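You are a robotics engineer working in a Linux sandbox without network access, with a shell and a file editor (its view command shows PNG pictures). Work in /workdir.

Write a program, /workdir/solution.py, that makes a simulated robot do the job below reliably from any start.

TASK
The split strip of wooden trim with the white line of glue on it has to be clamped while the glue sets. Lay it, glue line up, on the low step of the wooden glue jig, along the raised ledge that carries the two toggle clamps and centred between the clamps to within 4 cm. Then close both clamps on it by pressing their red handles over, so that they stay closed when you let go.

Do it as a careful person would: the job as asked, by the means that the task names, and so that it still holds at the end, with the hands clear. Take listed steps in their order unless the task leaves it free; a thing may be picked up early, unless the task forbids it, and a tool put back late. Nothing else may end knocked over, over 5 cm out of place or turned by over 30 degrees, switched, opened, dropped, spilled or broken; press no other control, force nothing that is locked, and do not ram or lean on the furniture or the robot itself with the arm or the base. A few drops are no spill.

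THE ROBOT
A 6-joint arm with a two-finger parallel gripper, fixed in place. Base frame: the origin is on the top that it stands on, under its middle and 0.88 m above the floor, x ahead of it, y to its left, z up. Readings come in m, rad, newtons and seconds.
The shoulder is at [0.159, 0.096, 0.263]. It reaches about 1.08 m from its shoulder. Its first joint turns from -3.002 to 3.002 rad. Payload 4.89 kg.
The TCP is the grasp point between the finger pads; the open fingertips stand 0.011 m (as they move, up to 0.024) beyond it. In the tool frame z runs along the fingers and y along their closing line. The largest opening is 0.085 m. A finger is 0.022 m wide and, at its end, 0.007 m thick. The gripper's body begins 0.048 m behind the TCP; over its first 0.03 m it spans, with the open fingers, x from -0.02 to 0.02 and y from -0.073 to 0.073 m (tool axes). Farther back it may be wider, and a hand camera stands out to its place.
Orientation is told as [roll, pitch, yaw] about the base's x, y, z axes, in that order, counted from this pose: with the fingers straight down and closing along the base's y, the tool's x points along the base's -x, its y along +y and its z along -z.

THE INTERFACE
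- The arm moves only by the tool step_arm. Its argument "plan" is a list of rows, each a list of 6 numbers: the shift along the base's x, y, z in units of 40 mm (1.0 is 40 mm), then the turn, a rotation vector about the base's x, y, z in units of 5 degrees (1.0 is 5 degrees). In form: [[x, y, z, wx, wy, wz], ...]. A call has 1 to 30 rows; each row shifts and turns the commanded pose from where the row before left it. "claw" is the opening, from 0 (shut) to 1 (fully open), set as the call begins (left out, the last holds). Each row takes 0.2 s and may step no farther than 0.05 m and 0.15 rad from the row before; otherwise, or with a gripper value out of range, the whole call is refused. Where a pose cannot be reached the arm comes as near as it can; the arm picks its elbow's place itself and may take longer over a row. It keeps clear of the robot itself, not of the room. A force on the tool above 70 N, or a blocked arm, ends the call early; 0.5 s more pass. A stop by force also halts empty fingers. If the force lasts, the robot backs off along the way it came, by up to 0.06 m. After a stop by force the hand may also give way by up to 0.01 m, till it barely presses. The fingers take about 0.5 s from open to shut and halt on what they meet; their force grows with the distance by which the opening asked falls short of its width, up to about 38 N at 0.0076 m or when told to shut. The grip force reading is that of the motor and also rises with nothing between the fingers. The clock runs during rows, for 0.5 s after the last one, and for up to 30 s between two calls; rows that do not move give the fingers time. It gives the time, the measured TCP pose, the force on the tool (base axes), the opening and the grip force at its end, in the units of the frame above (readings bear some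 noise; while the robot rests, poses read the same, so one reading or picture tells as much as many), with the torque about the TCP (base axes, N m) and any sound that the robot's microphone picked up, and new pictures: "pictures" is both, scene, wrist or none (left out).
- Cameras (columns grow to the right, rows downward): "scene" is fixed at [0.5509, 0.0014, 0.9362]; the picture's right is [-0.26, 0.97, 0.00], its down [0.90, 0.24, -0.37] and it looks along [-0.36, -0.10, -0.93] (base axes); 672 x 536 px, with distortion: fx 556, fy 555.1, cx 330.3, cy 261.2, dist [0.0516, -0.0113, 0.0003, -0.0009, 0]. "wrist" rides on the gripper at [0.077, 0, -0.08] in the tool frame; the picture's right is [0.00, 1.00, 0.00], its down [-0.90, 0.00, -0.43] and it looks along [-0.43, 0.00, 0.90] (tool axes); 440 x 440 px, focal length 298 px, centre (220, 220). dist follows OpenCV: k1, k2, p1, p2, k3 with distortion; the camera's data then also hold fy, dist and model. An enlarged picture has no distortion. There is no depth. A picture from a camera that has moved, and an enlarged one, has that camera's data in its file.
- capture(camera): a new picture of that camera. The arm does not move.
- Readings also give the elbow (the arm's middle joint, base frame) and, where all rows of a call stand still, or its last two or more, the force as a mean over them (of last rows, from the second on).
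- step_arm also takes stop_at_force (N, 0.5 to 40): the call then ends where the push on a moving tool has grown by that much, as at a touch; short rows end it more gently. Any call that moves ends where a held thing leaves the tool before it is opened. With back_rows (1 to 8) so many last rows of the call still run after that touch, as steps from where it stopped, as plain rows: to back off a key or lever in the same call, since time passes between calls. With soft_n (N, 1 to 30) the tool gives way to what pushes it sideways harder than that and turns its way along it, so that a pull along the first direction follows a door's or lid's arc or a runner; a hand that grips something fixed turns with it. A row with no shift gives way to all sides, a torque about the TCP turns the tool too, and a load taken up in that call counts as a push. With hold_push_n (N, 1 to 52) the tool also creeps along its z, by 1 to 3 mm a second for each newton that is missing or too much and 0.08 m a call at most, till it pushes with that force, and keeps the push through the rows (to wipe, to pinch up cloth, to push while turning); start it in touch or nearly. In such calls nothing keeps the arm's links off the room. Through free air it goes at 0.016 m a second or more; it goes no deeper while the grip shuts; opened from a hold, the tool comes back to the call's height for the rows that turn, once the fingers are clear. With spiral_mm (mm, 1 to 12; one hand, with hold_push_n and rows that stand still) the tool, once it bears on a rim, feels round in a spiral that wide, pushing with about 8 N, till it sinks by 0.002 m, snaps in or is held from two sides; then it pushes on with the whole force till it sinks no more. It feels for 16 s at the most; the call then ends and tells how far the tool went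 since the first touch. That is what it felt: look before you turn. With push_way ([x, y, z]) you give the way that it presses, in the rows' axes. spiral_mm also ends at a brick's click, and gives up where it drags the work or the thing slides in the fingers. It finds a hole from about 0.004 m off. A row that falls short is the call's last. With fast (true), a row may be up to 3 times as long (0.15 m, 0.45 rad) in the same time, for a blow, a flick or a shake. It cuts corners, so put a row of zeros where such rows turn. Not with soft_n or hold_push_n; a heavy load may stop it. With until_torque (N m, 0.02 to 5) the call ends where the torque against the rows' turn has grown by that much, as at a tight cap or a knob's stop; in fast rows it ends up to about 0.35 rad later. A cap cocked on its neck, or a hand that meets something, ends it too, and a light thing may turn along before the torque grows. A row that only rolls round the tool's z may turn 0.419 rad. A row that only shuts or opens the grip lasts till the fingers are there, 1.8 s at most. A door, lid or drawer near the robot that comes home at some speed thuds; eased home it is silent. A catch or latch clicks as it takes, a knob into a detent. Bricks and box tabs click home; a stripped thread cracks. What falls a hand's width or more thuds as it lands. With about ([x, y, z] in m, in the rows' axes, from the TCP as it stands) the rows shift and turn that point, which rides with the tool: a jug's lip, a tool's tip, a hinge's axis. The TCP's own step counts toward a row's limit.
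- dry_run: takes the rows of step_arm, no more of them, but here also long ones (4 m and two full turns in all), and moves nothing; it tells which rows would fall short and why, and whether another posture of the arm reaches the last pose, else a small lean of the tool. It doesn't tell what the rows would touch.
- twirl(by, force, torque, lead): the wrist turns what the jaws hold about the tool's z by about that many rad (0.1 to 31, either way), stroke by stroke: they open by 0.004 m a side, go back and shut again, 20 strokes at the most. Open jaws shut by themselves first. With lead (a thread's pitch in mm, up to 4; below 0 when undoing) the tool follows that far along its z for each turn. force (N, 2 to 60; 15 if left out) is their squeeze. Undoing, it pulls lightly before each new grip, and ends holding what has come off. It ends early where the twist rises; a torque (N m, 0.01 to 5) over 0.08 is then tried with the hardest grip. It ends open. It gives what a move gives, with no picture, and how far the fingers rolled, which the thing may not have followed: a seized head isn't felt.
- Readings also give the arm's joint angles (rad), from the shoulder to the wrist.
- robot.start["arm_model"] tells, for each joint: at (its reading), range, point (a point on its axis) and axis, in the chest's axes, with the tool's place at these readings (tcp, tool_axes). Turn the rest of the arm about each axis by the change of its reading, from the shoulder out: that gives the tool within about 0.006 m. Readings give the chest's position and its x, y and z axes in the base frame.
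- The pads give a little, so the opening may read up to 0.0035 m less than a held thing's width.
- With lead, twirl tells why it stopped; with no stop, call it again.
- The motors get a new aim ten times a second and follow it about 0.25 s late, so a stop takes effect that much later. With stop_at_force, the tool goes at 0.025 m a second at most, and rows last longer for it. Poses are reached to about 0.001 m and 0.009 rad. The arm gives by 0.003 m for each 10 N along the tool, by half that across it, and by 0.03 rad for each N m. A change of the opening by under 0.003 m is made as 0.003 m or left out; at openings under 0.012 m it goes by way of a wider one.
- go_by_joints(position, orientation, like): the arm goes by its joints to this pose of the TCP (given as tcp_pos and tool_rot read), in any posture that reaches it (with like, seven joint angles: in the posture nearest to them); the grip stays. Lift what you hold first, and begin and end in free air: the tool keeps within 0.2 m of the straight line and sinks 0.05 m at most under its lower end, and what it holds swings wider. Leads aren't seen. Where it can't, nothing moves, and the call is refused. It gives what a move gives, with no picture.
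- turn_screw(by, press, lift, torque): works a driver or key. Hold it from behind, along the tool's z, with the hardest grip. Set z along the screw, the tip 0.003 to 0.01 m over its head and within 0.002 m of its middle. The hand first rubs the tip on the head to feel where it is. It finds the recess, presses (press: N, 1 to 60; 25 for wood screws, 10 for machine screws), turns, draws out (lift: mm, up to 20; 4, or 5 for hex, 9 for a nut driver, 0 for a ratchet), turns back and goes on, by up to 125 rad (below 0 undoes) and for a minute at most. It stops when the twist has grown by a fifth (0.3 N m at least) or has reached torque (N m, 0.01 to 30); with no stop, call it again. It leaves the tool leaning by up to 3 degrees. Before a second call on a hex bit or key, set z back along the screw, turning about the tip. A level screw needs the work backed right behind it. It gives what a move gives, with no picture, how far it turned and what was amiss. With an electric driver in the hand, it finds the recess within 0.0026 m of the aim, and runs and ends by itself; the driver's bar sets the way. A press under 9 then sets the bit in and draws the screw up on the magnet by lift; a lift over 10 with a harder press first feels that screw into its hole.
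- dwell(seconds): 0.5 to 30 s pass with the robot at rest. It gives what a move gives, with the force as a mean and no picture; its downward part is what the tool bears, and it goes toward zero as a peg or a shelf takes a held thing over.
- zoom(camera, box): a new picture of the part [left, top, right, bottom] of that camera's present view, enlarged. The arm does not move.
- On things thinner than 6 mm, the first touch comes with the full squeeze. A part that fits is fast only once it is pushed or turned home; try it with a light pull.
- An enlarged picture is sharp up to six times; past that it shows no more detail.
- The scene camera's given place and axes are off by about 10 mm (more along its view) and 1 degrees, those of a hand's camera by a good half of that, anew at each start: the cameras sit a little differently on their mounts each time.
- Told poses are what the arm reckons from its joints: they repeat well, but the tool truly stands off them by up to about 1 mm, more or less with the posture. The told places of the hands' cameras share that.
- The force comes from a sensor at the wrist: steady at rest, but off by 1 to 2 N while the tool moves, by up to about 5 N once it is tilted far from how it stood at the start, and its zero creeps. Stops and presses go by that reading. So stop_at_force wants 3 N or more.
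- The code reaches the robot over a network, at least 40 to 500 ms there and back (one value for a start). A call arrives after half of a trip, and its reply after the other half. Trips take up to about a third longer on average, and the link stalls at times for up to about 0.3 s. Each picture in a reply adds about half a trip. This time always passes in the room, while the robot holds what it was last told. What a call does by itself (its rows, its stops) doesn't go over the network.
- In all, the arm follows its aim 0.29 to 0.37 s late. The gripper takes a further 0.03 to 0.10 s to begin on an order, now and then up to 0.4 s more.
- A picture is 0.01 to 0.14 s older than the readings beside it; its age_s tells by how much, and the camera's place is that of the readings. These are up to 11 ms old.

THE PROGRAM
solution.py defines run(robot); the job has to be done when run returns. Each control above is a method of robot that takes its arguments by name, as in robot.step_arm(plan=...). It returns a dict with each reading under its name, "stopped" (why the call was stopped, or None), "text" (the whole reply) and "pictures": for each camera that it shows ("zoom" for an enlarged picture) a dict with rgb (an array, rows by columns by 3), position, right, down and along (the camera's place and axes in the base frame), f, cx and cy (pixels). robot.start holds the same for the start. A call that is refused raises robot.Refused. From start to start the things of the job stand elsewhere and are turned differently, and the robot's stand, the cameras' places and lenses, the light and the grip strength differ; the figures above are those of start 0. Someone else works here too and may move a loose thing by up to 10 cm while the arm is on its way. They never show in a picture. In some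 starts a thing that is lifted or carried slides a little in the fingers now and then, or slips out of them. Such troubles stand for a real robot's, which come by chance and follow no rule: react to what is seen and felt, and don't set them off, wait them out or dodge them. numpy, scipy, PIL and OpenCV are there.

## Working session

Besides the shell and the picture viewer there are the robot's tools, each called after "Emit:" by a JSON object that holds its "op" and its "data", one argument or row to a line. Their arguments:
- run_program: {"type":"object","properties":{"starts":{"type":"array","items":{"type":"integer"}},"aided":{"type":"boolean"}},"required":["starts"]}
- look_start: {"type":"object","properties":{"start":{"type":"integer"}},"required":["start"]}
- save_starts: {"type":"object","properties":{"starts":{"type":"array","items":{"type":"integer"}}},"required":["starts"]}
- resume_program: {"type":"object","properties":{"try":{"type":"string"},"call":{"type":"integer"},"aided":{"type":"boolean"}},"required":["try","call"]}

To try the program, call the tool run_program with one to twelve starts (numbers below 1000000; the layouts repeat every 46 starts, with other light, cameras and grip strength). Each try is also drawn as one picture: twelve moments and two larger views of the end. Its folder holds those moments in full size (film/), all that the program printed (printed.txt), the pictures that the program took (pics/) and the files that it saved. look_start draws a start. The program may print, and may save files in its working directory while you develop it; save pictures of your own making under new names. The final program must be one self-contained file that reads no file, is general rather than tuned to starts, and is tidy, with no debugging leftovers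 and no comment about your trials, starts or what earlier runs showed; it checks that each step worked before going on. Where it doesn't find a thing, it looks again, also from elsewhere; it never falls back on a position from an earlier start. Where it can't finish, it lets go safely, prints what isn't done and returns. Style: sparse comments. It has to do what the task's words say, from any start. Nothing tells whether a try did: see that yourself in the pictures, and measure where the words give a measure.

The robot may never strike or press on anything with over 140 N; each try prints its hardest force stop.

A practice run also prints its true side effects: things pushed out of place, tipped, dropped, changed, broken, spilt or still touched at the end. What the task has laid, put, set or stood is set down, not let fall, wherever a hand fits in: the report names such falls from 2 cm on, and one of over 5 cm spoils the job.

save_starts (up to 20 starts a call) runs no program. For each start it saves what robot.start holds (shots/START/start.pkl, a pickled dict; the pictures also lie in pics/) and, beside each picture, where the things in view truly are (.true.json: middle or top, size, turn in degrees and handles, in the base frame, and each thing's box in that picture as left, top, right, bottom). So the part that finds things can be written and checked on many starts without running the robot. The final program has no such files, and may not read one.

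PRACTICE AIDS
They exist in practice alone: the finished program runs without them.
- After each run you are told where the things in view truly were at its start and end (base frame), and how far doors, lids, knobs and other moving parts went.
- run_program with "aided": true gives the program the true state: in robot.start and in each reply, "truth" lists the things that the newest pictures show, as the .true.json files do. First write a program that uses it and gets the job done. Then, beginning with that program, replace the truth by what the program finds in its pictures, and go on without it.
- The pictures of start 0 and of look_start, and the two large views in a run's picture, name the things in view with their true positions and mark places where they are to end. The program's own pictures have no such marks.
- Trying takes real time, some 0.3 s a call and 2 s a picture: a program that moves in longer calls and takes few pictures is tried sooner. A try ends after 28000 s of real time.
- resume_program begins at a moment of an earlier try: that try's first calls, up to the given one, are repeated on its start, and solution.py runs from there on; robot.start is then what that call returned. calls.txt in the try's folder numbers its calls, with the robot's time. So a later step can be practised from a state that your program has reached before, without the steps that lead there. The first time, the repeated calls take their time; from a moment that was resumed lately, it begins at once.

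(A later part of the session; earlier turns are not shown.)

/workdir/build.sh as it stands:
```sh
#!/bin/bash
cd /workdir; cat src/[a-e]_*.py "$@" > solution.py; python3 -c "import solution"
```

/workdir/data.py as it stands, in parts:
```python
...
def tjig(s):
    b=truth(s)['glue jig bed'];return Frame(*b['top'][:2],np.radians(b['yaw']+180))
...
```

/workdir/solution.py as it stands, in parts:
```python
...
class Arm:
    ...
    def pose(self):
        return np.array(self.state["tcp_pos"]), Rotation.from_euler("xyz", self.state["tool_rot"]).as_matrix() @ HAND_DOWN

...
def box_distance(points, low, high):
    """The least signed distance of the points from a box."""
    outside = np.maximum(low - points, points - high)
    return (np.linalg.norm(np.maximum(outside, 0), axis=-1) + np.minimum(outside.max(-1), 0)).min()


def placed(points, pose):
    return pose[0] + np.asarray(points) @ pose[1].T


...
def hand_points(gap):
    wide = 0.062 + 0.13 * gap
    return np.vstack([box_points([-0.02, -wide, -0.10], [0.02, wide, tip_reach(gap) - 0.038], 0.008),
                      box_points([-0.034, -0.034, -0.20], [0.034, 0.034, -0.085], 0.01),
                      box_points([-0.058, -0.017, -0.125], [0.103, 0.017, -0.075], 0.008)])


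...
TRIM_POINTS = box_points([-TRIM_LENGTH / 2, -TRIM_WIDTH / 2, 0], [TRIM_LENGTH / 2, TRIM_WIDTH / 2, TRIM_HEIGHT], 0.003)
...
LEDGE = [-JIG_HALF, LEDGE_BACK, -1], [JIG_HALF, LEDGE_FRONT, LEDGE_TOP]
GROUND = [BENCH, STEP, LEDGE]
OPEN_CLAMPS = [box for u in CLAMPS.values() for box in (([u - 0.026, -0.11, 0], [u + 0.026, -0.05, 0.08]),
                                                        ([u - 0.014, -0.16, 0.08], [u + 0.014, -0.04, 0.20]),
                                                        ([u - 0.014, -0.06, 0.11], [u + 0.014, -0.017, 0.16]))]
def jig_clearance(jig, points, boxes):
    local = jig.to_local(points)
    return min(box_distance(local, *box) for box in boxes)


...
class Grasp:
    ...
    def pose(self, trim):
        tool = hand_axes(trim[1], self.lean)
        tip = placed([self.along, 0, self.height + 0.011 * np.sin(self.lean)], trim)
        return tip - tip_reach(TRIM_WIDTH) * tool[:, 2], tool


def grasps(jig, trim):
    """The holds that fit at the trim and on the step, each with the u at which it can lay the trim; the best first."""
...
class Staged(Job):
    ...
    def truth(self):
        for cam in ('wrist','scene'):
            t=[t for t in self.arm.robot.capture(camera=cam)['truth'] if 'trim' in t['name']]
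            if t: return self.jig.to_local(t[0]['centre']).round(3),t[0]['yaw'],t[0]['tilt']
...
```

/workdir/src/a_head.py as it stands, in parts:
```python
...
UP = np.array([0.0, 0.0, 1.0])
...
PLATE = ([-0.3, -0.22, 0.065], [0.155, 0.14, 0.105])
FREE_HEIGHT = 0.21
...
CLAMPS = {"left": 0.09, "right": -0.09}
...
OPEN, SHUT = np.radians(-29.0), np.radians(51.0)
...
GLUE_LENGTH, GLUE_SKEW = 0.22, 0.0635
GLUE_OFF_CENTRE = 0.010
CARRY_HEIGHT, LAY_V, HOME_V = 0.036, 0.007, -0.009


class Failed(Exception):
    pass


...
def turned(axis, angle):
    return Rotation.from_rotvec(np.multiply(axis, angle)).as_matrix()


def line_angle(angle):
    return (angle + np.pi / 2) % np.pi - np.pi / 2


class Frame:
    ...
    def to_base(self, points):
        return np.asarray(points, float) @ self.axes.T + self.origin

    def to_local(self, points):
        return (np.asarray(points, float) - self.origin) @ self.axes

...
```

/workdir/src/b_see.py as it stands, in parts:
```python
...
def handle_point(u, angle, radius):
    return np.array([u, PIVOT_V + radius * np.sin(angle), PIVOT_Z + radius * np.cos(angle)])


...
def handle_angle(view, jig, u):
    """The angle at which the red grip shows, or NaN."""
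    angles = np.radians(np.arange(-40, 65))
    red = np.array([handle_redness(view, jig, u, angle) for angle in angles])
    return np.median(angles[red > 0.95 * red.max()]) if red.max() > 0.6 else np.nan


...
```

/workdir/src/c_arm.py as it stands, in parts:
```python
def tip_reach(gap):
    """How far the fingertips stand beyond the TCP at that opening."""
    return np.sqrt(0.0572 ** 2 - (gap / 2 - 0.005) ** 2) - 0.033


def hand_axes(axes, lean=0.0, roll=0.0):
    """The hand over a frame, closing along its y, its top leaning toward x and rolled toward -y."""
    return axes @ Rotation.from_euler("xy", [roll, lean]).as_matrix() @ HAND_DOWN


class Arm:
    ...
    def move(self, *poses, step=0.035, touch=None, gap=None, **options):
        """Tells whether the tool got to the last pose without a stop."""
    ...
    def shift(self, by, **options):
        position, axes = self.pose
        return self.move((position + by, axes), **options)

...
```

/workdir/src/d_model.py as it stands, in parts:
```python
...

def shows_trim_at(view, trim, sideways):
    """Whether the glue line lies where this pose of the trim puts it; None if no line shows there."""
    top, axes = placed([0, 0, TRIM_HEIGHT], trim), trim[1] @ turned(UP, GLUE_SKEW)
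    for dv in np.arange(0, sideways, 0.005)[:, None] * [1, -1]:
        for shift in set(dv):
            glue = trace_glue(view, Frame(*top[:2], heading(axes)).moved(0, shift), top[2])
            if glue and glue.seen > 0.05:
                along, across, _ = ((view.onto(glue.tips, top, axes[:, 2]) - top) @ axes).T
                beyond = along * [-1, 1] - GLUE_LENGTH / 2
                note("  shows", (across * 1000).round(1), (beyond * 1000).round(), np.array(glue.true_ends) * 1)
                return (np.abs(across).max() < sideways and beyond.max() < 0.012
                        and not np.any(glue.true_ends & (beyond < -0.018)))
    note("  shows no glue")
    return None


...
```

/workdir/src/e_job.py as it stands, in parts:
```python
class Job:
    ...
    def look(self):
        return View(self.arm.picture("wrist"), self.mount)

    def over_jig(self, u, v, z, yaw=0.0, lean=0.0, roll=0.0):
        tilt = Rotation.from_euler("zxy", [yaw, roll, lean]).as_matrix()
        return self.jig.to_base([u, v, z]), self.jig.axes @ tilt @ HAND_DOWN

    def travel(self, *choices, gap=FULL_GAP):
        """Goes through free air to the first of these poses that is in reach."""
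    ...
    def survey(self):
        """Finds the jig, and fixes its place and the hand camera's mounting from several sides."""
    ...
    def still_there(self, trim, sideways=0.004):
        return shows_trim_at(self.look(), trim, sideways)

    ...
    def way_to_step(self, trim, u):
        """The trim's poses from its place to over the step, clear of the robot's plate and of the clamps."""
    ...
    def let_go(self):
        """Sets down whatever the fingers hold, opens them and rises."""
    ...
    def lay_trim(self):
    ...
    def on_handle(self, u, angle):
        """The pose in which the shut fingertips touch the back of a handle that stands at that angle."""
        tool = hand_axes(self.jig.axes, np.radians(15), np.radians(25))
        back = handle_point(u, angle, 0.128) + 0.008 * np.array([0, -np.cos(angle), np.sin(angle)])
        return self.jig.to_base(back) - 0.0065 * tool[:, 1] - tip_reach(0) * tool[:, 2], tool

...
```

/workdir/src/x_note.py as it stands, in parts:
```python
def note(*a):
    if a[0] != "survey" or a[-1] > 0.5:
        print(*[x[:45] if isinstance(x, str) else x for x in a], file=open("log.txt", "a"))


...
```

```bash
cd /workdir && cat src/e_job.py src/x_note.py
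```

```text
class Job:
    def __init__(self, robot):
        self.arm = Arm(robot)
        self.jig, self.mount = None, np.zeros(6)
        self.undone = ["laying the trim on the jig"] + [f"closing the {name} clamp" for name in CLAMPS]

    def look(self):
        return View(self.arm.picture("wrist"), self.mount)

    def over_jig(self, u, v, z, yaw=0.0, lean=0.0, roll=0.0):
        tilt = Rotation.from_euler("zxy", [yaw, roll, lean]).as_matrix()
        return self.jig.to_base([u, v, z]), self.jig.axes @ tilt @ HAND_DOWN

    def travel(self, *choices, gap=FULL_GAP):
        """Goes through free air to the first of these poses that is in reach."""
        for pose in choices:
            route = [raised(p, FREE_HEIGHT - p[0][2]) for p in (self.arm.pose, pose) if p[0][2] < FREE_HEIGHT - 0.02]
            if self.arm.reaches(*route, pose):
                if self.arm.pose[0][2] < 0.1:
                    self.arm.shift(0.05 * UP)
                return self.arm.move(*route, pose, gap=gap)
        return False

    def spot_jig(self):
        yield from self.arm.state["pictures"].values()
        for bearing in np.radians([0, 40, -40, 80, -80]):
            ahead = Frame(0.06, 0, bearing)
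            if self.travel((ahead.to_base([0.42, 0, 0.40]), hand_axes(ahead.axes, 0.2))):
                yield self.arm.picture("wrist")
                yield self.arm.picture("scene")

    def survey(self):
        """Finds the jig, and fixes its place and the hand camera's mounting from several sides."""
        views = [(0, -0.04, 0.29, 1.3, 0.21), (0.03, 0.04, 0.27, -1.3, 0.21), (0.02, 0.03, 0.32, 0, 0.31),
                 (0.02, -0.03, 0.25, 0.6, 0.2, -0.15), (0.04, 0.0, 0.25, -0.6, 0.2), (0.05, -0.06, 0.30, 0, 0.3)]
        for picture in self.spot_jig():
            self.jig, sightings = find_jig(View(picture)), []
            for view in views if self.jig else ():
                if not self.travel(self.over_jig(*view)):
                    continue
                seen = self.look()
                marks = jig_marks(seen, self.jig)
                if marks is None:
                    continue
                sightings.append((seen.picture, *marks))
                self.jig, mount, misfit = fit_jig(sightings, self.jig)
                note("survey", len(marks[0]), self.jig.origin.round(4), round(np.degrees(self.jig.yaw), 2), round(misfit, 2))
                if len(sightings) >= 4 and misfit < 1.0:
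                    self.mount = mount
                    return
        raise Failed("the glue jig was not found")

    def spot_glue(self, expected):
        if expected:
            yield Frame(*expected[0][:2], heading(expected[1]))
        patch = self.jig.moved(-0.05, 0.10), (0.4, 0.3)
        for u, v in ((-0.03, 0.10), (0.12, 0.10), (-0.12, 0.18), (0.05, 0.0), (0.0, 0.25)):
            if self.travel(*(self.over_jig(u, v, 0.32, lean=lean) for lean in (0.25, 0.4, 0.55))):
                for view in (self.look, lambda: View(self.arm.picture("scene"))):
                    glue = find_glue(view(), *patch)
                    if glue:
                        yield glue.frame

    def view_glue(self, rough, slant):
        """The glue line as seen from that angle to the side of straight above it."""
        rough = Frame(*rough.origin[:2], self.jig.yaw + np.clip(line_angle(rough.yaw - self.jig.yaw), -1, 1))
        side, z = 0.25 * np.sin(slant), min(0.04 + 0.25 * np.cos(slant), FREE_HEIGHT + 0.01)
        poses = [(rough.to_base([ahead, side, z]), hand_axes(rough.axes, lean, -0.75 * slant))
                 for ahead, lean in ((0.05, 0.3), (0.08, 0.4), (0.12, 0.5))]
        return find_glue(self.look(), rough, (0.25, 0.17)) if self.travel(*poses) else None

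    def locate_trim(self, expected=None):
        for rough in self.spot_glue(expected):
            for slants in ((28, 0, -22, 55, 40), (-22, 5, 35, 55), (55, 36, 15)):
                views = (self.view_glue(rough, slant) for slant in np.radians(slants))
                lines = list(itertools.islice(filter(None, views), 2))
                if len(lines) < 2:
                    break
                trim = resting_trim(*lines, self.jig)
                note_trim(self, trim, lines[1], lines[0])
                seen = lines[1].frame
                if trim and any(lines[1].true_ends) and np.linalg.norm(seen.origin - rough.origin) < 0.05:
                    return trim
                rough = seen
        raise Failed("the trim was not found")

    def still_there(self, trim, sideways=0.004):
        return shows_trim_at(self.look(), trim, sideways)

    def on_step(self, trim):
        """The trim's u, v and turn if it lies flat on the step, else None."""
        u, v, z = self.jig.to_local(trim[0])
        if trim[1][2, 2] > 0.9999 and abs(z - STEP_TOP) < 0.001:
            return u, v, line_angle(heading(trim[1]) - self.jig.yaw)
        return None

    def way_to_step(self, trim, u):
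        """The trim's poses from its place to over the step, clear of the robot's plate and of the clamps."""
        jig, way = self.jig, [raised(trim, 0.008)]
        while box_distance(placed(TRIM_POINTS, way[0]) * [1, 1, 0] + 0.08 * UP, *PLATE) < 0.02:
            way = [(way[0][0] + 0.01 * jig.axes[:, 0], trim[1]), raised(trim, 0.008)]
        way.reverse()
        height = max(CARRY_HEIGHT, trim[0][2] + 0.015)
        way.append((way[-1][0] * [1, 1, 0] + height * UP, turned(UP, heading(trim[1]))))
        v = jig.to_local(trim[0])[1]
        way.append((jig.to_base([u, np.clip(v, LAY_V, 0.085), height]), jig.axes))
        way.append((jig.to_base([u, LAY_V, height]), jig.axes))
        return way

    def holds_trim(self):
        return abs(self.arm.gap - TRIM_WIDTH) < 0.0035 and self.arm.state["finger_force"] > 10

    def let_go(self):
        """Sets down whatever the fingers hold, opens them and rises."""
        arm = self.arm
        if arm.gap > 0.01 and arm.state["finger_force"] > 10:
            position, axes = arm.pose
            lowest = (tip_reach(arm.gap) * axes[2, 2] + position[2]) - 0.002
            arm.shift(-lowest * UP, step=0.002, touch=4)
            note("down", self.jig.to_local(arm.pose[0]).round(4), arm.state["stopped"], arm.state["ft_force"])
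            arm.grip(min(arm.gap + 0.007, FULL_GAP))
        arm.shift(0.05 * UP, step=0.015)

    def carry(self, trim, trust):
        """One go at bringing the trim onto the step; gives where it is likely to lie now, or None if no hold fits."""
        arm = self.arm
        for grasp, u in grasps(self.jig, trim)[:20]:
            way = self.way_to_step(trim, u)
            hold, route = grasp.pose(trim), [grasp.pose(pose) for pose in way]
            hover = raised(hold, 0.045, trim[1][:, 2])
            approach = raised(hover, 0.1), hover
            if arm.reaches(*approach, hold, *route, raised(route[-1], -0.02)):
                break
        else:
            return None
        note("grasp", round(np.degrees(grasp.lean)), grasp.along, grasp.height, grasp.opening, "u", round(u, 3))
        if not arm.move(*approach, gap=grasp.opening) or not (trust or self.still_there(trim)):
            return trim
        if not arm.move(hold, step=0.01, touch=6):
            note("descent stopped", arm.state["stopped"])
            arm.move(hover)
            return trim
        arm.grip(0)
        note("grip", arm.gap, arm.state["finger_force"])
        if not self.holds_trim() or not (trust or self.still_there(trim) in (True, None)):
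            arm.grip(grasp.opening)
            arm.move(hover, step=0.015)
            return trim
        if not arm.move(*route, step=0.01, touch=6):
            note("carry stopped", arm.state["stopped"], self.jig.to_local(arm.pose[0]).round(3), arm.gap)
            if self.holds_trim():
                arm.shift(0.03 * self.jig.axes[:, 1], step=0.01, touch=6)
        position, axes = arm.pose
        turn = axes @ hold[1].T
        self.let_go()
        return position + turn @ (trim[0] - hold[0]), turn @ trim[1]

    def slide(self, trim, by, across, trust):
        """Drags the trim with a fingertip set beside the glue line; gives where it is likely to lie now, or None."""
        arm = self.arm
        for share, lean in itertools.product((1.0, 0.7, 0.4), (8, 16, 25)):
            shift = share * (self.jig.axes @ by)
            spots = (fingertip_on(trim, along, across, lean) for along in sorted(np.linspace(-0.1, 0.1, 41), key=abs))
            strokes = ((spot, (spot[0] + shift, spot[1])) for spot in spots)
            stroke = next((s for s in strokes if all(hand_fits(self.jig, pose, 0) for pose in s)), None)
            if stroke and arm.reaches(raised(stroke[0], 0.15), *stroke):
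                break
        else:
            return None
        note("slide", by, share, lean)
        if not self.travel(raised(stroke[0], 0.035), gap=0) or not (trust or self.still_there(trim)):
            return trim
        arm.move(raised(stroke[0], 0.006), step=0.01, touch=5)
        touched = not arm.move(raised(stroke[0], -0.008), step=0.002, touch=4)
        if touched and abs(arm.pose[0][2] - stroke[0][0][2]) < 0.005:
            position, axes = arm.pose
            arm.move(*[(position, axes)] * 3, (position + shift, axes), step=0.004, hold_push_n=6, push_way=[0, 0, -1])
            trim = trim[0] + shift, trim[1]
        arm.shift(0.05 * UP)
        return trim

    def turn_up(self, trim):
        """For a trim on its narrow side: moves it off from the step by its upper edge, then tips it glue line up."""
        arm, jig = self.arm, self.jig
        middle, axes = placed([0, 0, TRIM_HEIGHT / 2], trim) * [1, 1, 0], turned(UP, heading(trim[1]))
        u, v, _ = jig.to_local(middle)
        clear = jig.to_base([min(u, -0.01), max(v, 0.14), 0]), jig.axes

        def at_edge(place, lean, gap, side=0.0, rise=0.0):
            tool = hand_axes(place[1], lean)
            return placed([0, side, 0.033 + 0.011 * np.sin(lean) + rise], place) - tip_reach(gap) * tool[:, 2], tool

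        for lean in np.radians([6, 12, 18, 24]):
            hold, there = at_edge((middle, axes), lean, TRIM_HEIGHT), at_edge(clear, lean, TRIM_HEIGHT)
            if hand_fits(jig, hold, 0.04) and arm.reaches(raised(hold, 0.15), hold, there):
                break
        else:
            return None
        if self.travel(raised(hold, 0.03), gap=0.04) and arm.move(hold, step=0.01, touch=5):
            arm.grip(0)
            note("edge grip", arm.gap)
            if abs(arm.gap - TRIM_HEIGHT) < 0.003 and arm.move(raised(hold, 0.004), raised(there, 0.004), there, step=0.01):
                arm.grip(0.08)
                arm.move(*(at_edge(clear, lean, 0.08, side, 0.003) for side in (0, -0.052)), step=0.01, touch=8)
                trim = placed([0, -0.033, 0], clear), jig.axes
            else:
                arm.grip(0.04)
        arm.shift(0.05 * UP)
        return trim

    def push_to_ledge(self, trim, trust):
        """Pushes the trim toward the ledge with the sides of both open fingers, which also squares it."""
        u, v, turn = self.on_step(trim)
        z = STEP_TOP + 0.006 + tip_reach(FULL_GAP)
        behind = TRIM_WIDTH / 2 + 0.011
        for yaw in (-np.pi / 2, np.pi / 2):
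            begin = self.over_jig(u, v + behind + 0.008 + 0.06 * abs(turn), z, yaw)
            end = self.over_jig(u, HOME_V + behind, z, yaw)
            if self.arm.reaches(raised(begin, 0.18), begin, end) and self.travel(raised(begin, 0.04)):
                if (trust or self.still_there(trim)) and self.arm.move(begin, step=0.01, touch=5):
                    self.arm.move(end, step=0.004, touch=6)
                    note("pushed", self.arm.state["stopped"])
                    self.arm.shift(0.01 * self.jig.axes[:, 1])
                    trim = self.jig.to_base([u, HOME_V, STEP_TOP]), self.jig.axes
                self.arm.shift(0.05 * UP)
                return trim
        return None

    def lay_trim(self):
        expected = last = None
        for _ in range(30):
            trim = self.locate_trim(expected)
            trust = last is not None and np.linalg.norm(last[0] - trim[0]) < 0.004
            u, v, turn = self.on_step(trim) or (np.nan,) * 3
            expected, last = None, trim
            if abs(u) < 0.022 and abs(v - HOME_V) < 0.007 and abs(turn) < 0.035:
                return trim
            if trim[1][2, 2] < 0.3:
                expected = self.turn_up(trim)
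            elif abs(u) < 0.022 and abs(turn) < 0.25:
                expected = self.push_to_ledge(trim, trust)
            elif abs(turn) < 0.25:
                expected = self.slide(trim, [-u, 0, 0], 0.013 if v < 0.015 else -0.013, trust)
            room = [0, 0.03 if trim[1][2, 2] > 0.94 else 0.012, 0]
            expected = expected or self.carry(trim, trust) or self.slide(trim, room, -0.013, trust)
            if expected is None:
                raise Failed("the hand cannot get at the trim")
        raise Failed("the trim would not come to lie along the ledge")

    def on_handle(self, u, angle):
        """The pose in which the shut fingertips touch the back of a handle that stands at that angle."""
        tool = hand_axes(self.jig.axes, np.radians(15), np.radians(25))
        back = handle_point(u, angle, 0.128) + 0.008 * np.array([0, -np.cos(angle), np.sin(angle)])
        return self.jig.to_base(back) - 0.0065 * tool[:, 1] - tip_reach(0) * tool[:, 2], tool

    def press_handle(self, u, beyond, trim):
        arm = self.arm
        arc = [self.on_handle(u, angle) for angle in np.linspace(OPEN - np.radians(10), SHUT + beyond, 24)]
        if not self.travel(raised(arc[0], 0.07), gap=0):
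            raise Failed("the arm cannot reach a clamp's handle")
        if arm.move(arc[0], step=0.015, touch=10):
            self.still_there(trim, 0.008)
            arm.move(*arc[1:13], step=0.012)
            self.still_there(trim, 0.008)
            arm.move(*arc[13:], step=0.012)
            note("pressed", arm.state["stopped"], arm.state["ft_force"])
        arm.shift(self.jig.axes @ [0, -0.03, 0.10])

    def inspect(self):
        if not self.travel(*(self.over_jig(0.06, 0.03, 0.28, lean=lean) for lean in (0.25, 0.4))):
            raise Failed("the arm cannot look at the clamps")
        view = self.look()
        angles = {name: handle_angle(view, self.jig, u) for name, u in CLAMPS.items()}
        note("handles", {k: round(np.degrees(a), 1) for k, a in angles.items()})
        return [name for name, angle in angles.items() if not angle > SHUT - np.radians(6)]

    def close_clamps(self, trim):
        still_open = list(CLAMPS)
        for beyond in np.radians([3, 5, 7]):
            for name in still_open:
                self.press_handle(CLAMPS[name], beyond, trim)
            still_open = self.inspect()
            self.undone = [f"closing the {name} clamp" for name in still_open]
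            if not still_open:
                break
        else:
            raise Failed("a handle does not stay over")
        if not self.still_there(trim, sideways=0.012):
            self.undone = ["keeping the trim in its place"]
            raise Failed("the trim is not seen under the clamps")


def run(robot):
    job = Job(robot)
    try:
        job.survey()
        trim = job.lay_trim()
        job.undone.pop(0)
        job.close_clamps(trim)
        print("The trim lies along the ledge and both clamps are closed.")
    except (Failed, robot.Refused) as reason:
        if job.arm.pose[0][2] < FREE_HEIGHT:
            job.let_go()
        print(f"Not done: {', '.join(job.undone)} ({reason}).")


def note(*a):
    if a[0] != "survey" or a[-1] > 0.5:
        print(*[x[:45] if isinstance(x, str) else x for x in a], file=open("log.txt", "a"))


def note_trim(job, trim, above, aside):
    J = job.jig
    s = "trim "
    if aside:
        tips = above.view.onto(above.tips, aside.view.position, np.cross(*(aside.tips - aside.view.position)))
        s += "h %s " % (tips[:, 2] * 1000).round(1)
    if trim:
        s += "%s %s " % ((J.to_local(trim[0]) * 1000).round(1), np.degrees(Rotation.from_matrix(J.axes.T @ trim[1]).as_euler("xyz")).round(1))
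    s += "%s %d" % ("".join("E" if e else "-" for e in above.true_ends), above.seen * 1000)
    print(s, file=open("log.txt", "a"))


class _Spy:
    def __init__(self, robot):
        self.robot = robot

    def __getattr__(self, k):
        return getattr(self.robot, k)

    def step_arm(self, **k):
        r = self.robot.step_arm(**k)
        why = r["stopped"] or ""
        if why and "as much as was asked" not in why and "left the tool" not in why or "out of reach" in r["text"]:
            import traceback
            print("STOP", round(r["time_s"]), (why or "reach")[:90], [f.name + str(f.lineno) for f in traceback.extract_stack()[-4:-1]])
        return r


_init = Arm.__init__
Arm.__init__ = lambda self, robot: _init(self, _Spy(robot))
```

View /workdir/start0/pics/000_scene.png

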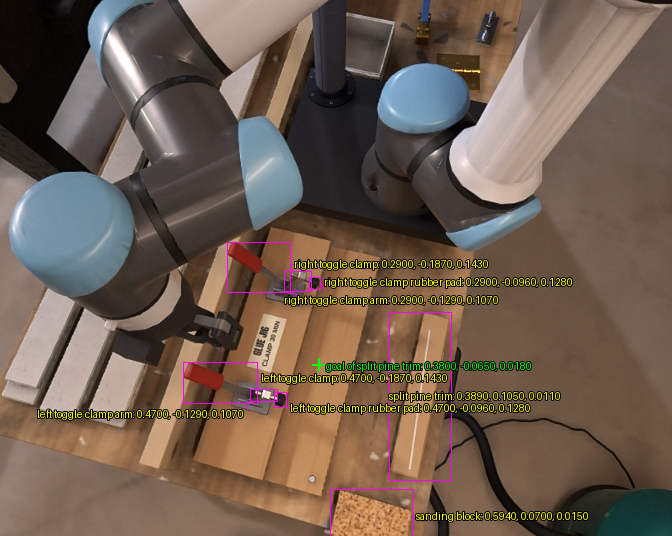

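```bash
cd /workdir && cat data.py && cat summ.py && ls runs && cat shots/0/pics/*scene*.true.json | head -c 2500; cat t6.py
```

```text
import json,pickle,numpy as np
from solution import Frame
def truth(s):
    T={}
    for c in ('scene','wrist'):
        for t in json.load(open(f'shots/{s%46}/pics/000_{c}.true.json'))['things']: T.setdefault(t['name'],t)
    return T
def tjig(s):
    b=truth(s)['glue jig bed'];return Frame(*b['top'][:2],np.radians(b['yaw']+180))
def start(s): return pickle.load(open(f'shots/{s}/start.pkl','rb'))
S=[1,2,4,6,8,11,14,18,22,24,33,45]
def outs(s): return pickle.load(open(f'runs/009_start{s}/out.pkl','rb'))
def wrap(a): return (a+np.pi)%(2*np.pi)-np.pi
import json,pickle,sys,glob,os
import numpy as np
for s in sorted(int(x) for x in os.listdir('shots')):
    st=pickle.load(open(f'shots/{s}/start.pkl','rb'))
    T={}
    for c in ('scene','wrist'):
        for t in json.load(open(f'shots/{s}/pics/000_{c}.true.json'))['things']:
            T.setdefault(t['name'],t)
    tr=T.get('split pine trim',{}); b=T.get('glue jig bed',{})
    print(s,'trim',tr.get('centre'),tr.get('yaw'),'bed',b.get('top'),b.get('yaw'),'sh',st['arm_model']['point'][1], np.round(st['arm_model']['point'][0],2),[n for n in T if 'clamp' not in n and 'trim' not in n and 'jig' not in n], [ (t.get('now')) for n,t in T.items() if n.endswith('clamp')])
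004_start0
005_start0
006_start2
007_start0
008_start0
009_start1
009_start11
009_start14
009_start18
009_start2
009_start22
009_start24
009_start33
009_start4
009_start45
009_start6
009_start8
010_start0
010_start22
010_start30
010_start37
010_start43
010_start9
011_start0
011_start1
011_start8
012_start8
013_start8
014_start8
015_start8
016_start11
016_start2
016_start34
016_start45
016_start5
016_start8
017_start30
017_start33
018_start30
018_start33
018_start44
018_start9
{"time_s": 0.0, "things": [{"name": "split pine trim", "centre": [0.389, 0.105, 0.011], "size": [0.26, 0.044, 0.022], "yaw": 180.0, "tilt": 0, "foot_top_z": [0.0, 0.022], "box": [389, 312, 451, 480]}, {"name": "glue jig bed", "top": [0.38, -0.065, 0.018], "size": [0.3, 0.06], "yaw": -180.0}, {"name": "left toggle clamp", "centre": [0.47, -0.187, 0.143], "handles": [[0.47, -0.203, 0.171]], "moves": "turns", "axis": [-1.0, 0.0, 0.0], "pivot": [0.47, -0.145, 0.066], "now": -80.0, "shut_open": [-80.0, 0.0], "box": [183, 362, 257, 403]}, {"name": "right toggle clamp", "centre": [0.29, -0.187, 0.143], "handles": [[0.29, -0.203, 0.171]], "moves": "turns", "axis": [-1.0, 0.0, 0.0], "pivot": [0.29, -0.145, 0.066], "now": -80.0, "shut_open": [-80.0, 0.0], "box": [227, 242, 290, 292]}, {"name": "left toggle clamp rubber pad", "centre": [0.47, -0.096, 0.128], "moves": "slides", "axis": [0.0, -0.94, 0.35], "now": -0.0, "shut_open": [0.0, 0.007], "box": [274, 392, 286, 407]}, {"name": "left toggle clamp arm", "centre": [0.47, -0.129, 0.107], "moves": "turns", "axis": [-1.0, 0.0, 0.0], "pivot": [0.47, -0.145, 0.066], "now": -69.4, "shut_open": [-75.0, 4.0], "box": [250, 389, 277, 401]}, {"name": "right toggle clamp rubber pad", "centre": [0.29, -0.096, 0.128], "moves": "slides", "axis": [0.0, -0.94, 0.35], "now":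 -0.0, "shut_open": [0.0, 0.007], "box": [309, 277, 320, 289]}, {"name": "right toggle clamp arm", "centre": [0.29, -0.129, 0.107], "moves": "turns", "axis": [-1.0, 0.0, 0.0], "pivot": [0.29, -0.145, 0.066], "now": -69.4, "shut_open": [-75.0, 4.0], "box": [284, 271, 311, 291]}, {"name": "sanding block", "centre": [0.594, 0.07, 0.015], "size": [0.11, 0.062, 0.03], "yaw": 90.0, "tilt": 0, "foot_top_z": [0.0, 0.03], "box": [330, 489, 412, 539]}]}from solution import *;from geo import loadpic;from data import *;import glob;from mont import mont
J=tjig(30);fs=sorted(glob.glob('runs/017_start30/pics/*wrist.png'));print(len(fs))
ims=[];lab=[]
for f in fs[53:65]:
    v=View(loadpic(f));g=find_glue(v,J.moved(0,0.06),(0.25,0.17));im=cv2.imread(f)
    if g:
        for p in v.pixels(g.tips): cv2.circle(im,tuple(int(x) for x in p),7,(0,255,0),2)
    ims.append(im);lab.append(f[-13:-10])
mont(ims,'pics/m.png',6,0.56,lab)
```

```bash
cd /workdir && python3 - <<'E'
import re
p='src/e_job.py';s=open(p).read()
old=s[s.index('        v = jig.to_local(trim[0])[1]\n        way.append((jig.to_base([u, np.clip'):s.index('        way.append((jig.to_base([u, LAY_V, height]), jig.axes))')]
new='''        v = jig.to_local(trim[0])[1]
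        # Crossing the step's edge at a slant keeps the trim from rolling over should it come down there.
        for across in (min(v, 0.105), 0.045) if v > 0.045 else ():
            way.append((jig.to_base([u, across, height]), jig.axes @ turned(UP, -SLANT)))
'''
s=s.replace(old,new);open(p,'w').write(s)
p='src/a_head.py';s=open(p).read()
s=s.replace("GLUE_OFF_CENTRE = 0.010\n","").replace("CARRY_HEIGHT, LAY_V, HOME_V = 0.036, 0.007, -0.009","CARRY_HEIGHT, SLANT, LAY_V, HOME_V = 0.036, np.radians(20), 0.007, -0.009")
open(p,'w').write(s)
E
./build.sh src/x_note.py
cat > t7.py <<'E'
from solution import *;from data import *
from scipy.spatial.transform import Slerp
class J: pass
def interp(a,b,n=8):
    sl=Slerp([0,1],Rotation.from_matrix([a[1],b[1]]))
    return [(a[0]+(b[0]-a[0])*t,sl(t).as_matrix()) for t in np.linspace(0,1,n)]
for s in range(46):
    T=truth(s)
    if 'split pine trim' not in T: print(s,'no trim');continue
    jig=tjig(s);t=T['split pine trim']
    yaw=jig.yaw+line_angle(np.radians(t['yaw'])-jig.yaw)
    trim=(np.array([*t['centre'][:2],0.0]),turned(UP,yaw))
    j=Job.__new__(Job);j.jig=jig
    gs=grasps(jig,trim)
    g,u=gs[0]
    way=j.way_to_step(trim,u)
    P=[p for a,b in zip(way,way[1:]) for p in interp(a,b)]
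    tp=min(box_distance(placed(TRIM_POINTS,p),*PLATE) for p in P)
    tpp=min(box_distance(placed(TRIM_POINTS,p)*[1,1,0]+0.08*UP,*PLATE) for p in P)
    tj=min(jig_clearance(jig,placed(TRIM_POINTS,p),[LEDGE]+OPEN_CLAMPS) for p in P)
    H=[placed(hand_points(0.044),g.pose(p)) for p in P]
    hj=min(jig_clearance(jig,h,GROUND+OPEN_CLAMPS) for h in H);hp=min(box_distance(h,*PLATE) for h in H)
    print(s,jig.origin[:2].round(2),round(np.degrees(jig.yaw)),jig.to_local(trim[0])[:2].round(3),round(np.degrees(yaw-jig.yaw)),'lean',round(np.degrees(g.lean)),g.along,round(u,3),'| trim-plate %.3f %.3f trim-jig %.3f hand-jig %.3f hand-plate %.3f'%(tp,tpp,tj,hj,hp))
E
python3 t7.py
```

```text
0 [ 0.38 -0.06] 0 [0.009 0.17 ] 0 lean 8 0 -0.003 | trim-plate 0.090 0.090 trim-jig 0.015 hand-jig 0.007 hand-plate 0.140
1 [ 0.43 -0.06] 0 [-0.182  0.155] 25 lean 8 0 -0.003 | trim-plate 0.027 -0.015 trim-jig 0.015 hand-jig 0.007 hand-plate 0.020
2 [ 0.43 -0.12] 0 [-0.172  0.15 ] 34 lean 8 0 -0.003 | trim-plate 0.024 -0.015 trim-jig 0.015 hand-jig 0.007 hand-plate 0.028
3 [ 0.43 -0.12] 0 [-0.05   0.146] -20 lean 8 0 -0.003 | trim-plate 0.096 0.095 trim-jig 0.015 hand-jig 0.007 hand-plate 0.137
4 [ 0.43 -0.06] 0 [-0.108  0.17 ] -16 lean 8 0 -0.003 | trim-plate 0.037 0.036 trim-jig 0.015 hand-jig 0.007 hand-plate 0.080
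5 [ 0.43 -0.06] 0 [-0.149  0.097] 6 lean 8 0 -0.003 | trim-plate 0.025 -0.006 trim-jig 0.015 hand-jig 0.007 hand-plate 0.041
6 [ 0.43 -0.06] 0 [-0.008  0.134] -12 lean 8 0 -0.003 | trim-plate 0.135 0.135 trim-jig 0.015 hand-jig 0.007 hand-plate 0.178
7 [ 0.43 -0.06] 0 [-0.162  0.135] -24 lean 8 0 -0.003 | trim-plate 0.026 -0.015 trim-jig 0.015 hand-jig 0.007 hand-plate 0.032
8 [0.35 0.19] 45 [-0.054  0.098] 9 lean 8 0 -0.003 | trim-plate 0.027 -0.006 trim-jig 0.015 hand-jig 0.007 hand-plate 0.034
9 [ 0.43 -0.12] 0 [0.001 0.16 ] 0 lean 8 0 -0.003 | trim-plate 0.140 0.140 trim-jig 0.015 hand-jig 0.007 hand-plate 0.188
10 [ 0.43 -0.06] 0 [-0.145  0.121] 18 lean 8 0 -0.003 | trim-plate 0.030 -0.000 trim-jig 0.015 hand-jig 0.007 hand-plate 0.045
11 [ 0.43 -0.06] 0 [-0.193  0.16 ] -4 lean 8 0 -0.003 | trim-plate 0.022 -0.015 trim-jig 0.015 hand-jig 0.007 hand-plate 0.018
12 [ 0.43 -0.06] 0 [-0.054  0.159] -21 lean 8 0 -0.003 | trim-plate 0.092 0.092 trim-jig 0.015 hand-jig 0.007 hand-plate 0.134
13 [ 0.43 -0.06] 0 [-0.048  0.145] -20 lean 8 0 -0.003 | trim-plate 0.098 0.097 trim-jig 0.015 hand-jig 0.007 hand-plate 0.139
14 [ 0.38 -0.12] 0 [-0.02  0.19] 0 lean 8 0 -0.003 | trim-plate 0.075 0.075 trim-jig 0.015 hand-jig 0.007 hand-plate 0.118
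15 [ 0.43 -0.06] 0 [-0.064  0.158] 14 lean 8 0 -0.003 | trim-plate 0.080 0.080 trim-jig 0.015 hand-jig 0.007 hand-plate 0.123
16 [0.35 0.19] 45 [-0.056  0.138] 21 lean 8 0 -0.003 | trim-plate 0.028 -0.007 trim-jig 0.015 hand-jig 0.007 hand-plate 0.037
17 [ 0.43 -0.06] 0 [-0.102  0.174] -9 lean 8 0 -0.003 | trim-plate 0.042 0.041 trim-jig 0.015 hand-jig 0.007 hand-plate 0.085
18 [ 0.43 -0.12] 0 [-0.016  0.098] 6 lean 8 0 -0.003 | trim-plate 0.128 0.127 trim-jig 0.015 hand-jig 0.007 hand-plate 0.170
19 [ 0.43 -0.06] 0 [-0.1    0.189] -4 lean 8 0 -0.003 | trim-plate 0.044 0.044 trim-jig 0.015 hand-jig 0.007 hand-plate 0.088
20 [0.35 0.19] 45 [-0.069  0.131] -1 lean 8 0 -0.003 | trim-plate 0.024 -0.015 trim-jig 0.015 hand-jig 0.007 hand-plate 0.026
21 [ 0.43 -0.06] 0 [-0.071  0.104] 12 lean 8 0 -0.003 | trim-plate 0.073 0.072 trim-jig 0.015 hand-jig 0.007 hand-plate 0.116
22 [ 0.43 -0.06] 0 [-0.008  0.145] 5 lean 8 0 -0.003 | trim-plate 0.136 0.136 trim-jig 0.015 hand-jig 0.007 hand-plate 0.178
23 [ 0.43 -0.06] 0 [-0.105  0.121] 16 lean 8 0 -0.003 | trim-plate 0.040 0.039 trim-jig 0.015 hand-jig 0.007 hand-plate 0.083
24 [ 0.43 -0.06] 0 [-0.127  0.198] 0 lean 8 0 -0.003 | trim-plate 0.029 0.018 trim-jig 0.015 hand-jig 0.007 hand-plate 0.063
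25 [ 0.43 -0.06] 0 [-0.08   0.136] -18 lean 8 0 -0.003 | trim-plate 0.065 0.065 trim-jig 0.015 hand-jig 0.007 hand-plate 0.107
26 [ 0.43 -0.06] 0 [-0.143  0.133] -19 lean 8 0 -0.003 | trim-plate 0.023 0.002 trim-jig 0.015 hand-jig 0.007 hand-plate 0.047
27 [ 0.43 -0.06] 0 [-0.101  0.112] -5 lean 8 0 -0.003 | trim-plate 0.043 0.043 trim-jig 0.015 hand-jig 0.007 hand-plate 0.087
28 [ 0.43 -0.06] 0 [-0.126  0.177] -3 lean 8 0 -0.003 | trim-plate 0.029 0.018 trim-jig 0.015 hand-jig 0.007 hand-plate 0.063
29 [ 0.43 -0.06] 0 [-0.085  0.115] 1 lean 8 0 -0.003 | trim-plate 0.060 0.060 trim-jig 0.015 hand-jig 0.007 hand-plate 0.103
30 [ 0.43 -0.06] 0 [-0.024  0.169] 10 lean 8 0 -0.003 | trim-plate 0.119 0.119 trim-jig 0.015 hand-jig 0.007 hand-plate 0.162
31 [ 0.43 -0.06] 0 [-0.053  0.149] 21 lean 8 0 -0.003 | trim-plate 0.093 0.093 trim-jig 0.015 hand-jig 0.007 hand-plate 0.135
32 [ 0.38 -0.06] 0 [0.003 0.156] 0 lean 8 0 -0.003 | trim-plate 0.090 0.090 trim-jig 0.015 hand-jig 0.007 hand-plate 0.140
33 [0.35 0.19] 45 [-0.055  0.132] 16 lean 8 0 -0.003 | trim-plate 0.028 -0.008 trim-jig 0.015 hand-jig 0.007 hand-plate 0.036
34 [0.35 0.19] 45 [-0.062  0.14 ] 29 lean 8 0 -0.003 | trim-plate 0.024 -0.005 trim-jig 0.015 hand-jig 0.007 hand-plate 0.031
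35 [ 0.43 -0.06] 0 [-0.036  0.157] -19 lean 8 0 -0.003 | trim-plate 0.109 0.109 trim-jig 0.015 hand-jig 0.007 hand-plate 0.151
36 [ 0.43 -0.06] 0 [-0.193  0.158] -2 lean 8 0 -0.003 | trim-plate 0.022 -0.015 trim-jig 0.015 hand-jig 0.007 hand-plate 0.018
37 [ 0.43 -0.06] 0 [-0.007  0.14 ] -19 lean 8 0 -0.003 | trim-plate 0.138 0.138 trim-jig 0.015 hand-jig 0.007 hand-plate 0.180
38 [ 0.38 -0.12] 0 [0.013 0.181] 1 lean 8 0 -0.003 | trim-plate 0.090 0.090 trim-jig 0.015 hand-jig 0.007 hand-plate 0.140
39 [ 0.38 -0.12] 0 [-0.006  0.122] -9 lean 8 0 -0.003 | trim-plate 0.087 0.087 trim-jig 0.015 hand-jig 0.007 hand-plate 0.130
40 [ 0.43 -0.06] 0 [-0.02   0.195] 0 lean 8 0 -0.003 | trim-plate 0.125 0.125 trim-jig 0.015 hand-jig 0.007 hand-plate 0.168
41 [ 0.43 -0.06] 0 [-0.075  0.102] -4 lean 8 0 -0.003 | trim-plate 0.069 0.069 trim-jig 0.015 hand-jig 0.007 hand-plate 0.112
42 [ 0.43 -0.06] 0 [-0.126  0.119] 15 lean 8 0 -0.003 | trim-plate 0.029 0.018 trim-jig 0.015 hand-jig 0.007 hand-plate 0.062
43 [ 0.43 -0.06] 0 [-0.007  0.138] -27 lean 8 0 -0.003 | trim-plate 0.140 0.140 trim-jig 0.015 hand-jig 0.007 hand-plate 0.182
44 [ 0.43 -0.12] 0 [-0.018  0.193] 1 lean 8 0 -0.003 | trim-plate 0.127 0.127 trim-jig 0.015 hand-jig 0.007 hand-plate 0.169
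45 [ 0.38 -0.06] 0 [0.028 0.096] 1 lean 8 0 -0.003 | trim-plate 0.090 0.090 trim-jig 0.015 hand-jig 0.007 hand-plate 0.140
```

```bash
cd /workdir && python3 - <<'E'
p='src/e_job.py';s=open(p).read()
a=s.index('    def on_handle(self, u, angle):')
new='''    def on_handle(self, u, angle, way):
        """The pose in which the shut fingertips touch a handle at that angle, to close it (way 1) or open it (-1)."""
        tool = hand_axes(self.jig.axes, np.radians(15), np.radians(25 if way > 0 else -45))
        skin = handle_point(u, angle, 0.128) + way * 0.008 * np.array([0, -np.cos(angle), np.sin(angle)])
        return self.jig.to_base(skin) - way * 0.0065 * tool[:, 1] - tip_reach(0) * tool[:, 2], tool

    def swing_handle(self, name, begin, end, loose_trim=None):
        """Pushes a handle over, unless a trim that nothing holds yet has left its place."""
        arm, way = self.arm, np.sign(end - begin)
        arc = [self.on_handle(CLAMPS[name], angle, way) for angle in np.linspace(begin - 0.18 * way, end, 24)]
        back = -0.08 * arc[0][1][:, 2]
        if not self.travel((arc[0][0] + back, arc[0][1]), gap=0):
            raise Failed(f"the arm cannot reach the {name} handle")
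        if arm.move(arc[0], step=0.015, touch=10) and (not loose_trim or self.still_there(loose_trim, 0.008)):
            arm.move(*arc[1:], step=0.012)
            note("swung", name, arm.state["stopped"], arm.state["ft_force"])
        else:
            note("not swung", name, arm.state["stopped"])
        arm.shift(back)

    def inspect(self, trim):
        """The handles' angles, and whether the trim is seen in its place."""
        angles, in_place = dict.fromkeys(CLAMPS, np.nan), False
        for v, roll in ((0.03, 0.0), (0.11, -0.35), (-0.02, 0.15)):
            if self.travel(*(self.over_jig(0.06, v, 0.28, lean=lean, roll=roll) for lean in (0.25, 0.4))):
                view = self.look()
                in_place = in_place or shows_trim_at(view, trim, 0.012)
                for name, u in CLAMPS.items():
                    if np.isnan(angles[name]):
                        angles[name] = handle_angle(view, self.jig, u)
                note("handles", {k: round(np.degrees(a), 1) for k, a in angles.items()}, in_place)
                if in_place and np.isfinite(list(angles.values())).all():
                    break
        return angles, in_place

    def close_clamps(self, trim, trust):
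        """Closes one clamp after the other; if the trim has left its place, opens them again and gives False."""
        still_open, presses = list(CLAMPS), dict.fromkeys(CLAMPS, 0)
        while still_open:
            name = still_open[0]
            presses[name] += 1
            if presses[name] > 4:
                raise Failed(f"the {name} handle does not stay over")
            loose = not trust and presses[name] == 1 and len(still_open) == len(CLAMPS)
            self.swing_handle(name, OPEN, SHUT + np.radians(1 + 2 * min(presses[name], 3)), loose and trim)
            angles, in_place = self.inspect(trim)
            if not (in_place or trust):
                for name, angle in angles.items():
                    if not angle < OPEN + np.radians(8):
                        self.swing_handle(name, SHUT, OPEN)
                return False
            still_open = [name for name, angle in angles.items() if not angle > SHUT - np.radians(6)]
            self.undone = [f"closing the {name} clamp" for name in still_open]
        if not in_place:
            self.undone = ["checking the trim's place"]
            raise Failed("the trim is not seen under the clamps")
        return True

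    def do(self):
        self.survey()
        trim = None
        for _ in range(5):
            last, trim = trim, self.lay_trim(trim)
            self.undone = WHOLE_JOB[1:]
            if self.close_clamps(trim, trust=unmoved(last, trim)):
                return
            self.undone = WHOLE_JOB
        raise Failed("the trim does not stay in its place")


def run(robot):
    job = Job(robot)
    try:
        job.do()
        print("The trim lies along the ledge and both clamps are closed.")
    except (Failed, robot.Refused) as reason:
        if job.arm.pose[0][2] < FREE_HEIGHT:
            job.let_go()
        print(f"Not done: {', '.join(job.undone)} ({reason}).")


'''
s=s[:a]+new
s=s.replace('''        self.undone = ["laying the trim on the jig"] + [f"closing the {name} clamp" for name in CLAMPS]
''','''        self.undone = WHOLE_JOB
''')
s=s.replace('''    def lay_trim(self):
        expected = last = None
''','''    def lay_trim(self, expected):
        last = None
''').replace("trust = last is not None and np.linalg.norm(last[0] - trim[0]) < 0.004","trust = unmoved(last, trim)")
open(p,'w').write(s)
p='src/a_head.py';s=open(p).read()
s=s.replace('''

class Failed''','''WHOLE_JOB = ["laying the trim on the jig"] + [f"closing the {name} clamp" for name in CLAMPS]


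class Failed''')
open(p,'w').write(s)
p='src/d_model.py';s=open(p).read()
s=s.replace('''def shows_trim_at(''','''def unmoved(last, trim):
    """Whether the trim was found again where it was before, so that a glance which doubted this was wrong."""
    return last is not None and np.linalg.norm(last[0] - trim[0]) < 0.004


def shows_trim_at(''')
open(p,'w').write(s)
E
cat > src/x_reopen.py <<'E'


def run(robot):
    job = Job(robot)
    job.survey()
    trim = job.lay_trim(None)
    print(job.close_clamps(trim, False))
    for name in CLAMPS:
        job.swing_handle(name, SHUT, OPEN)
        print(job.inspect(trim))
    trim = job.lay_trim(trim)
    print(job.close_clamps(trim, False))
E
./build.sh src/x_note.py src/x_reopen.py
```

```text
(no output)
```

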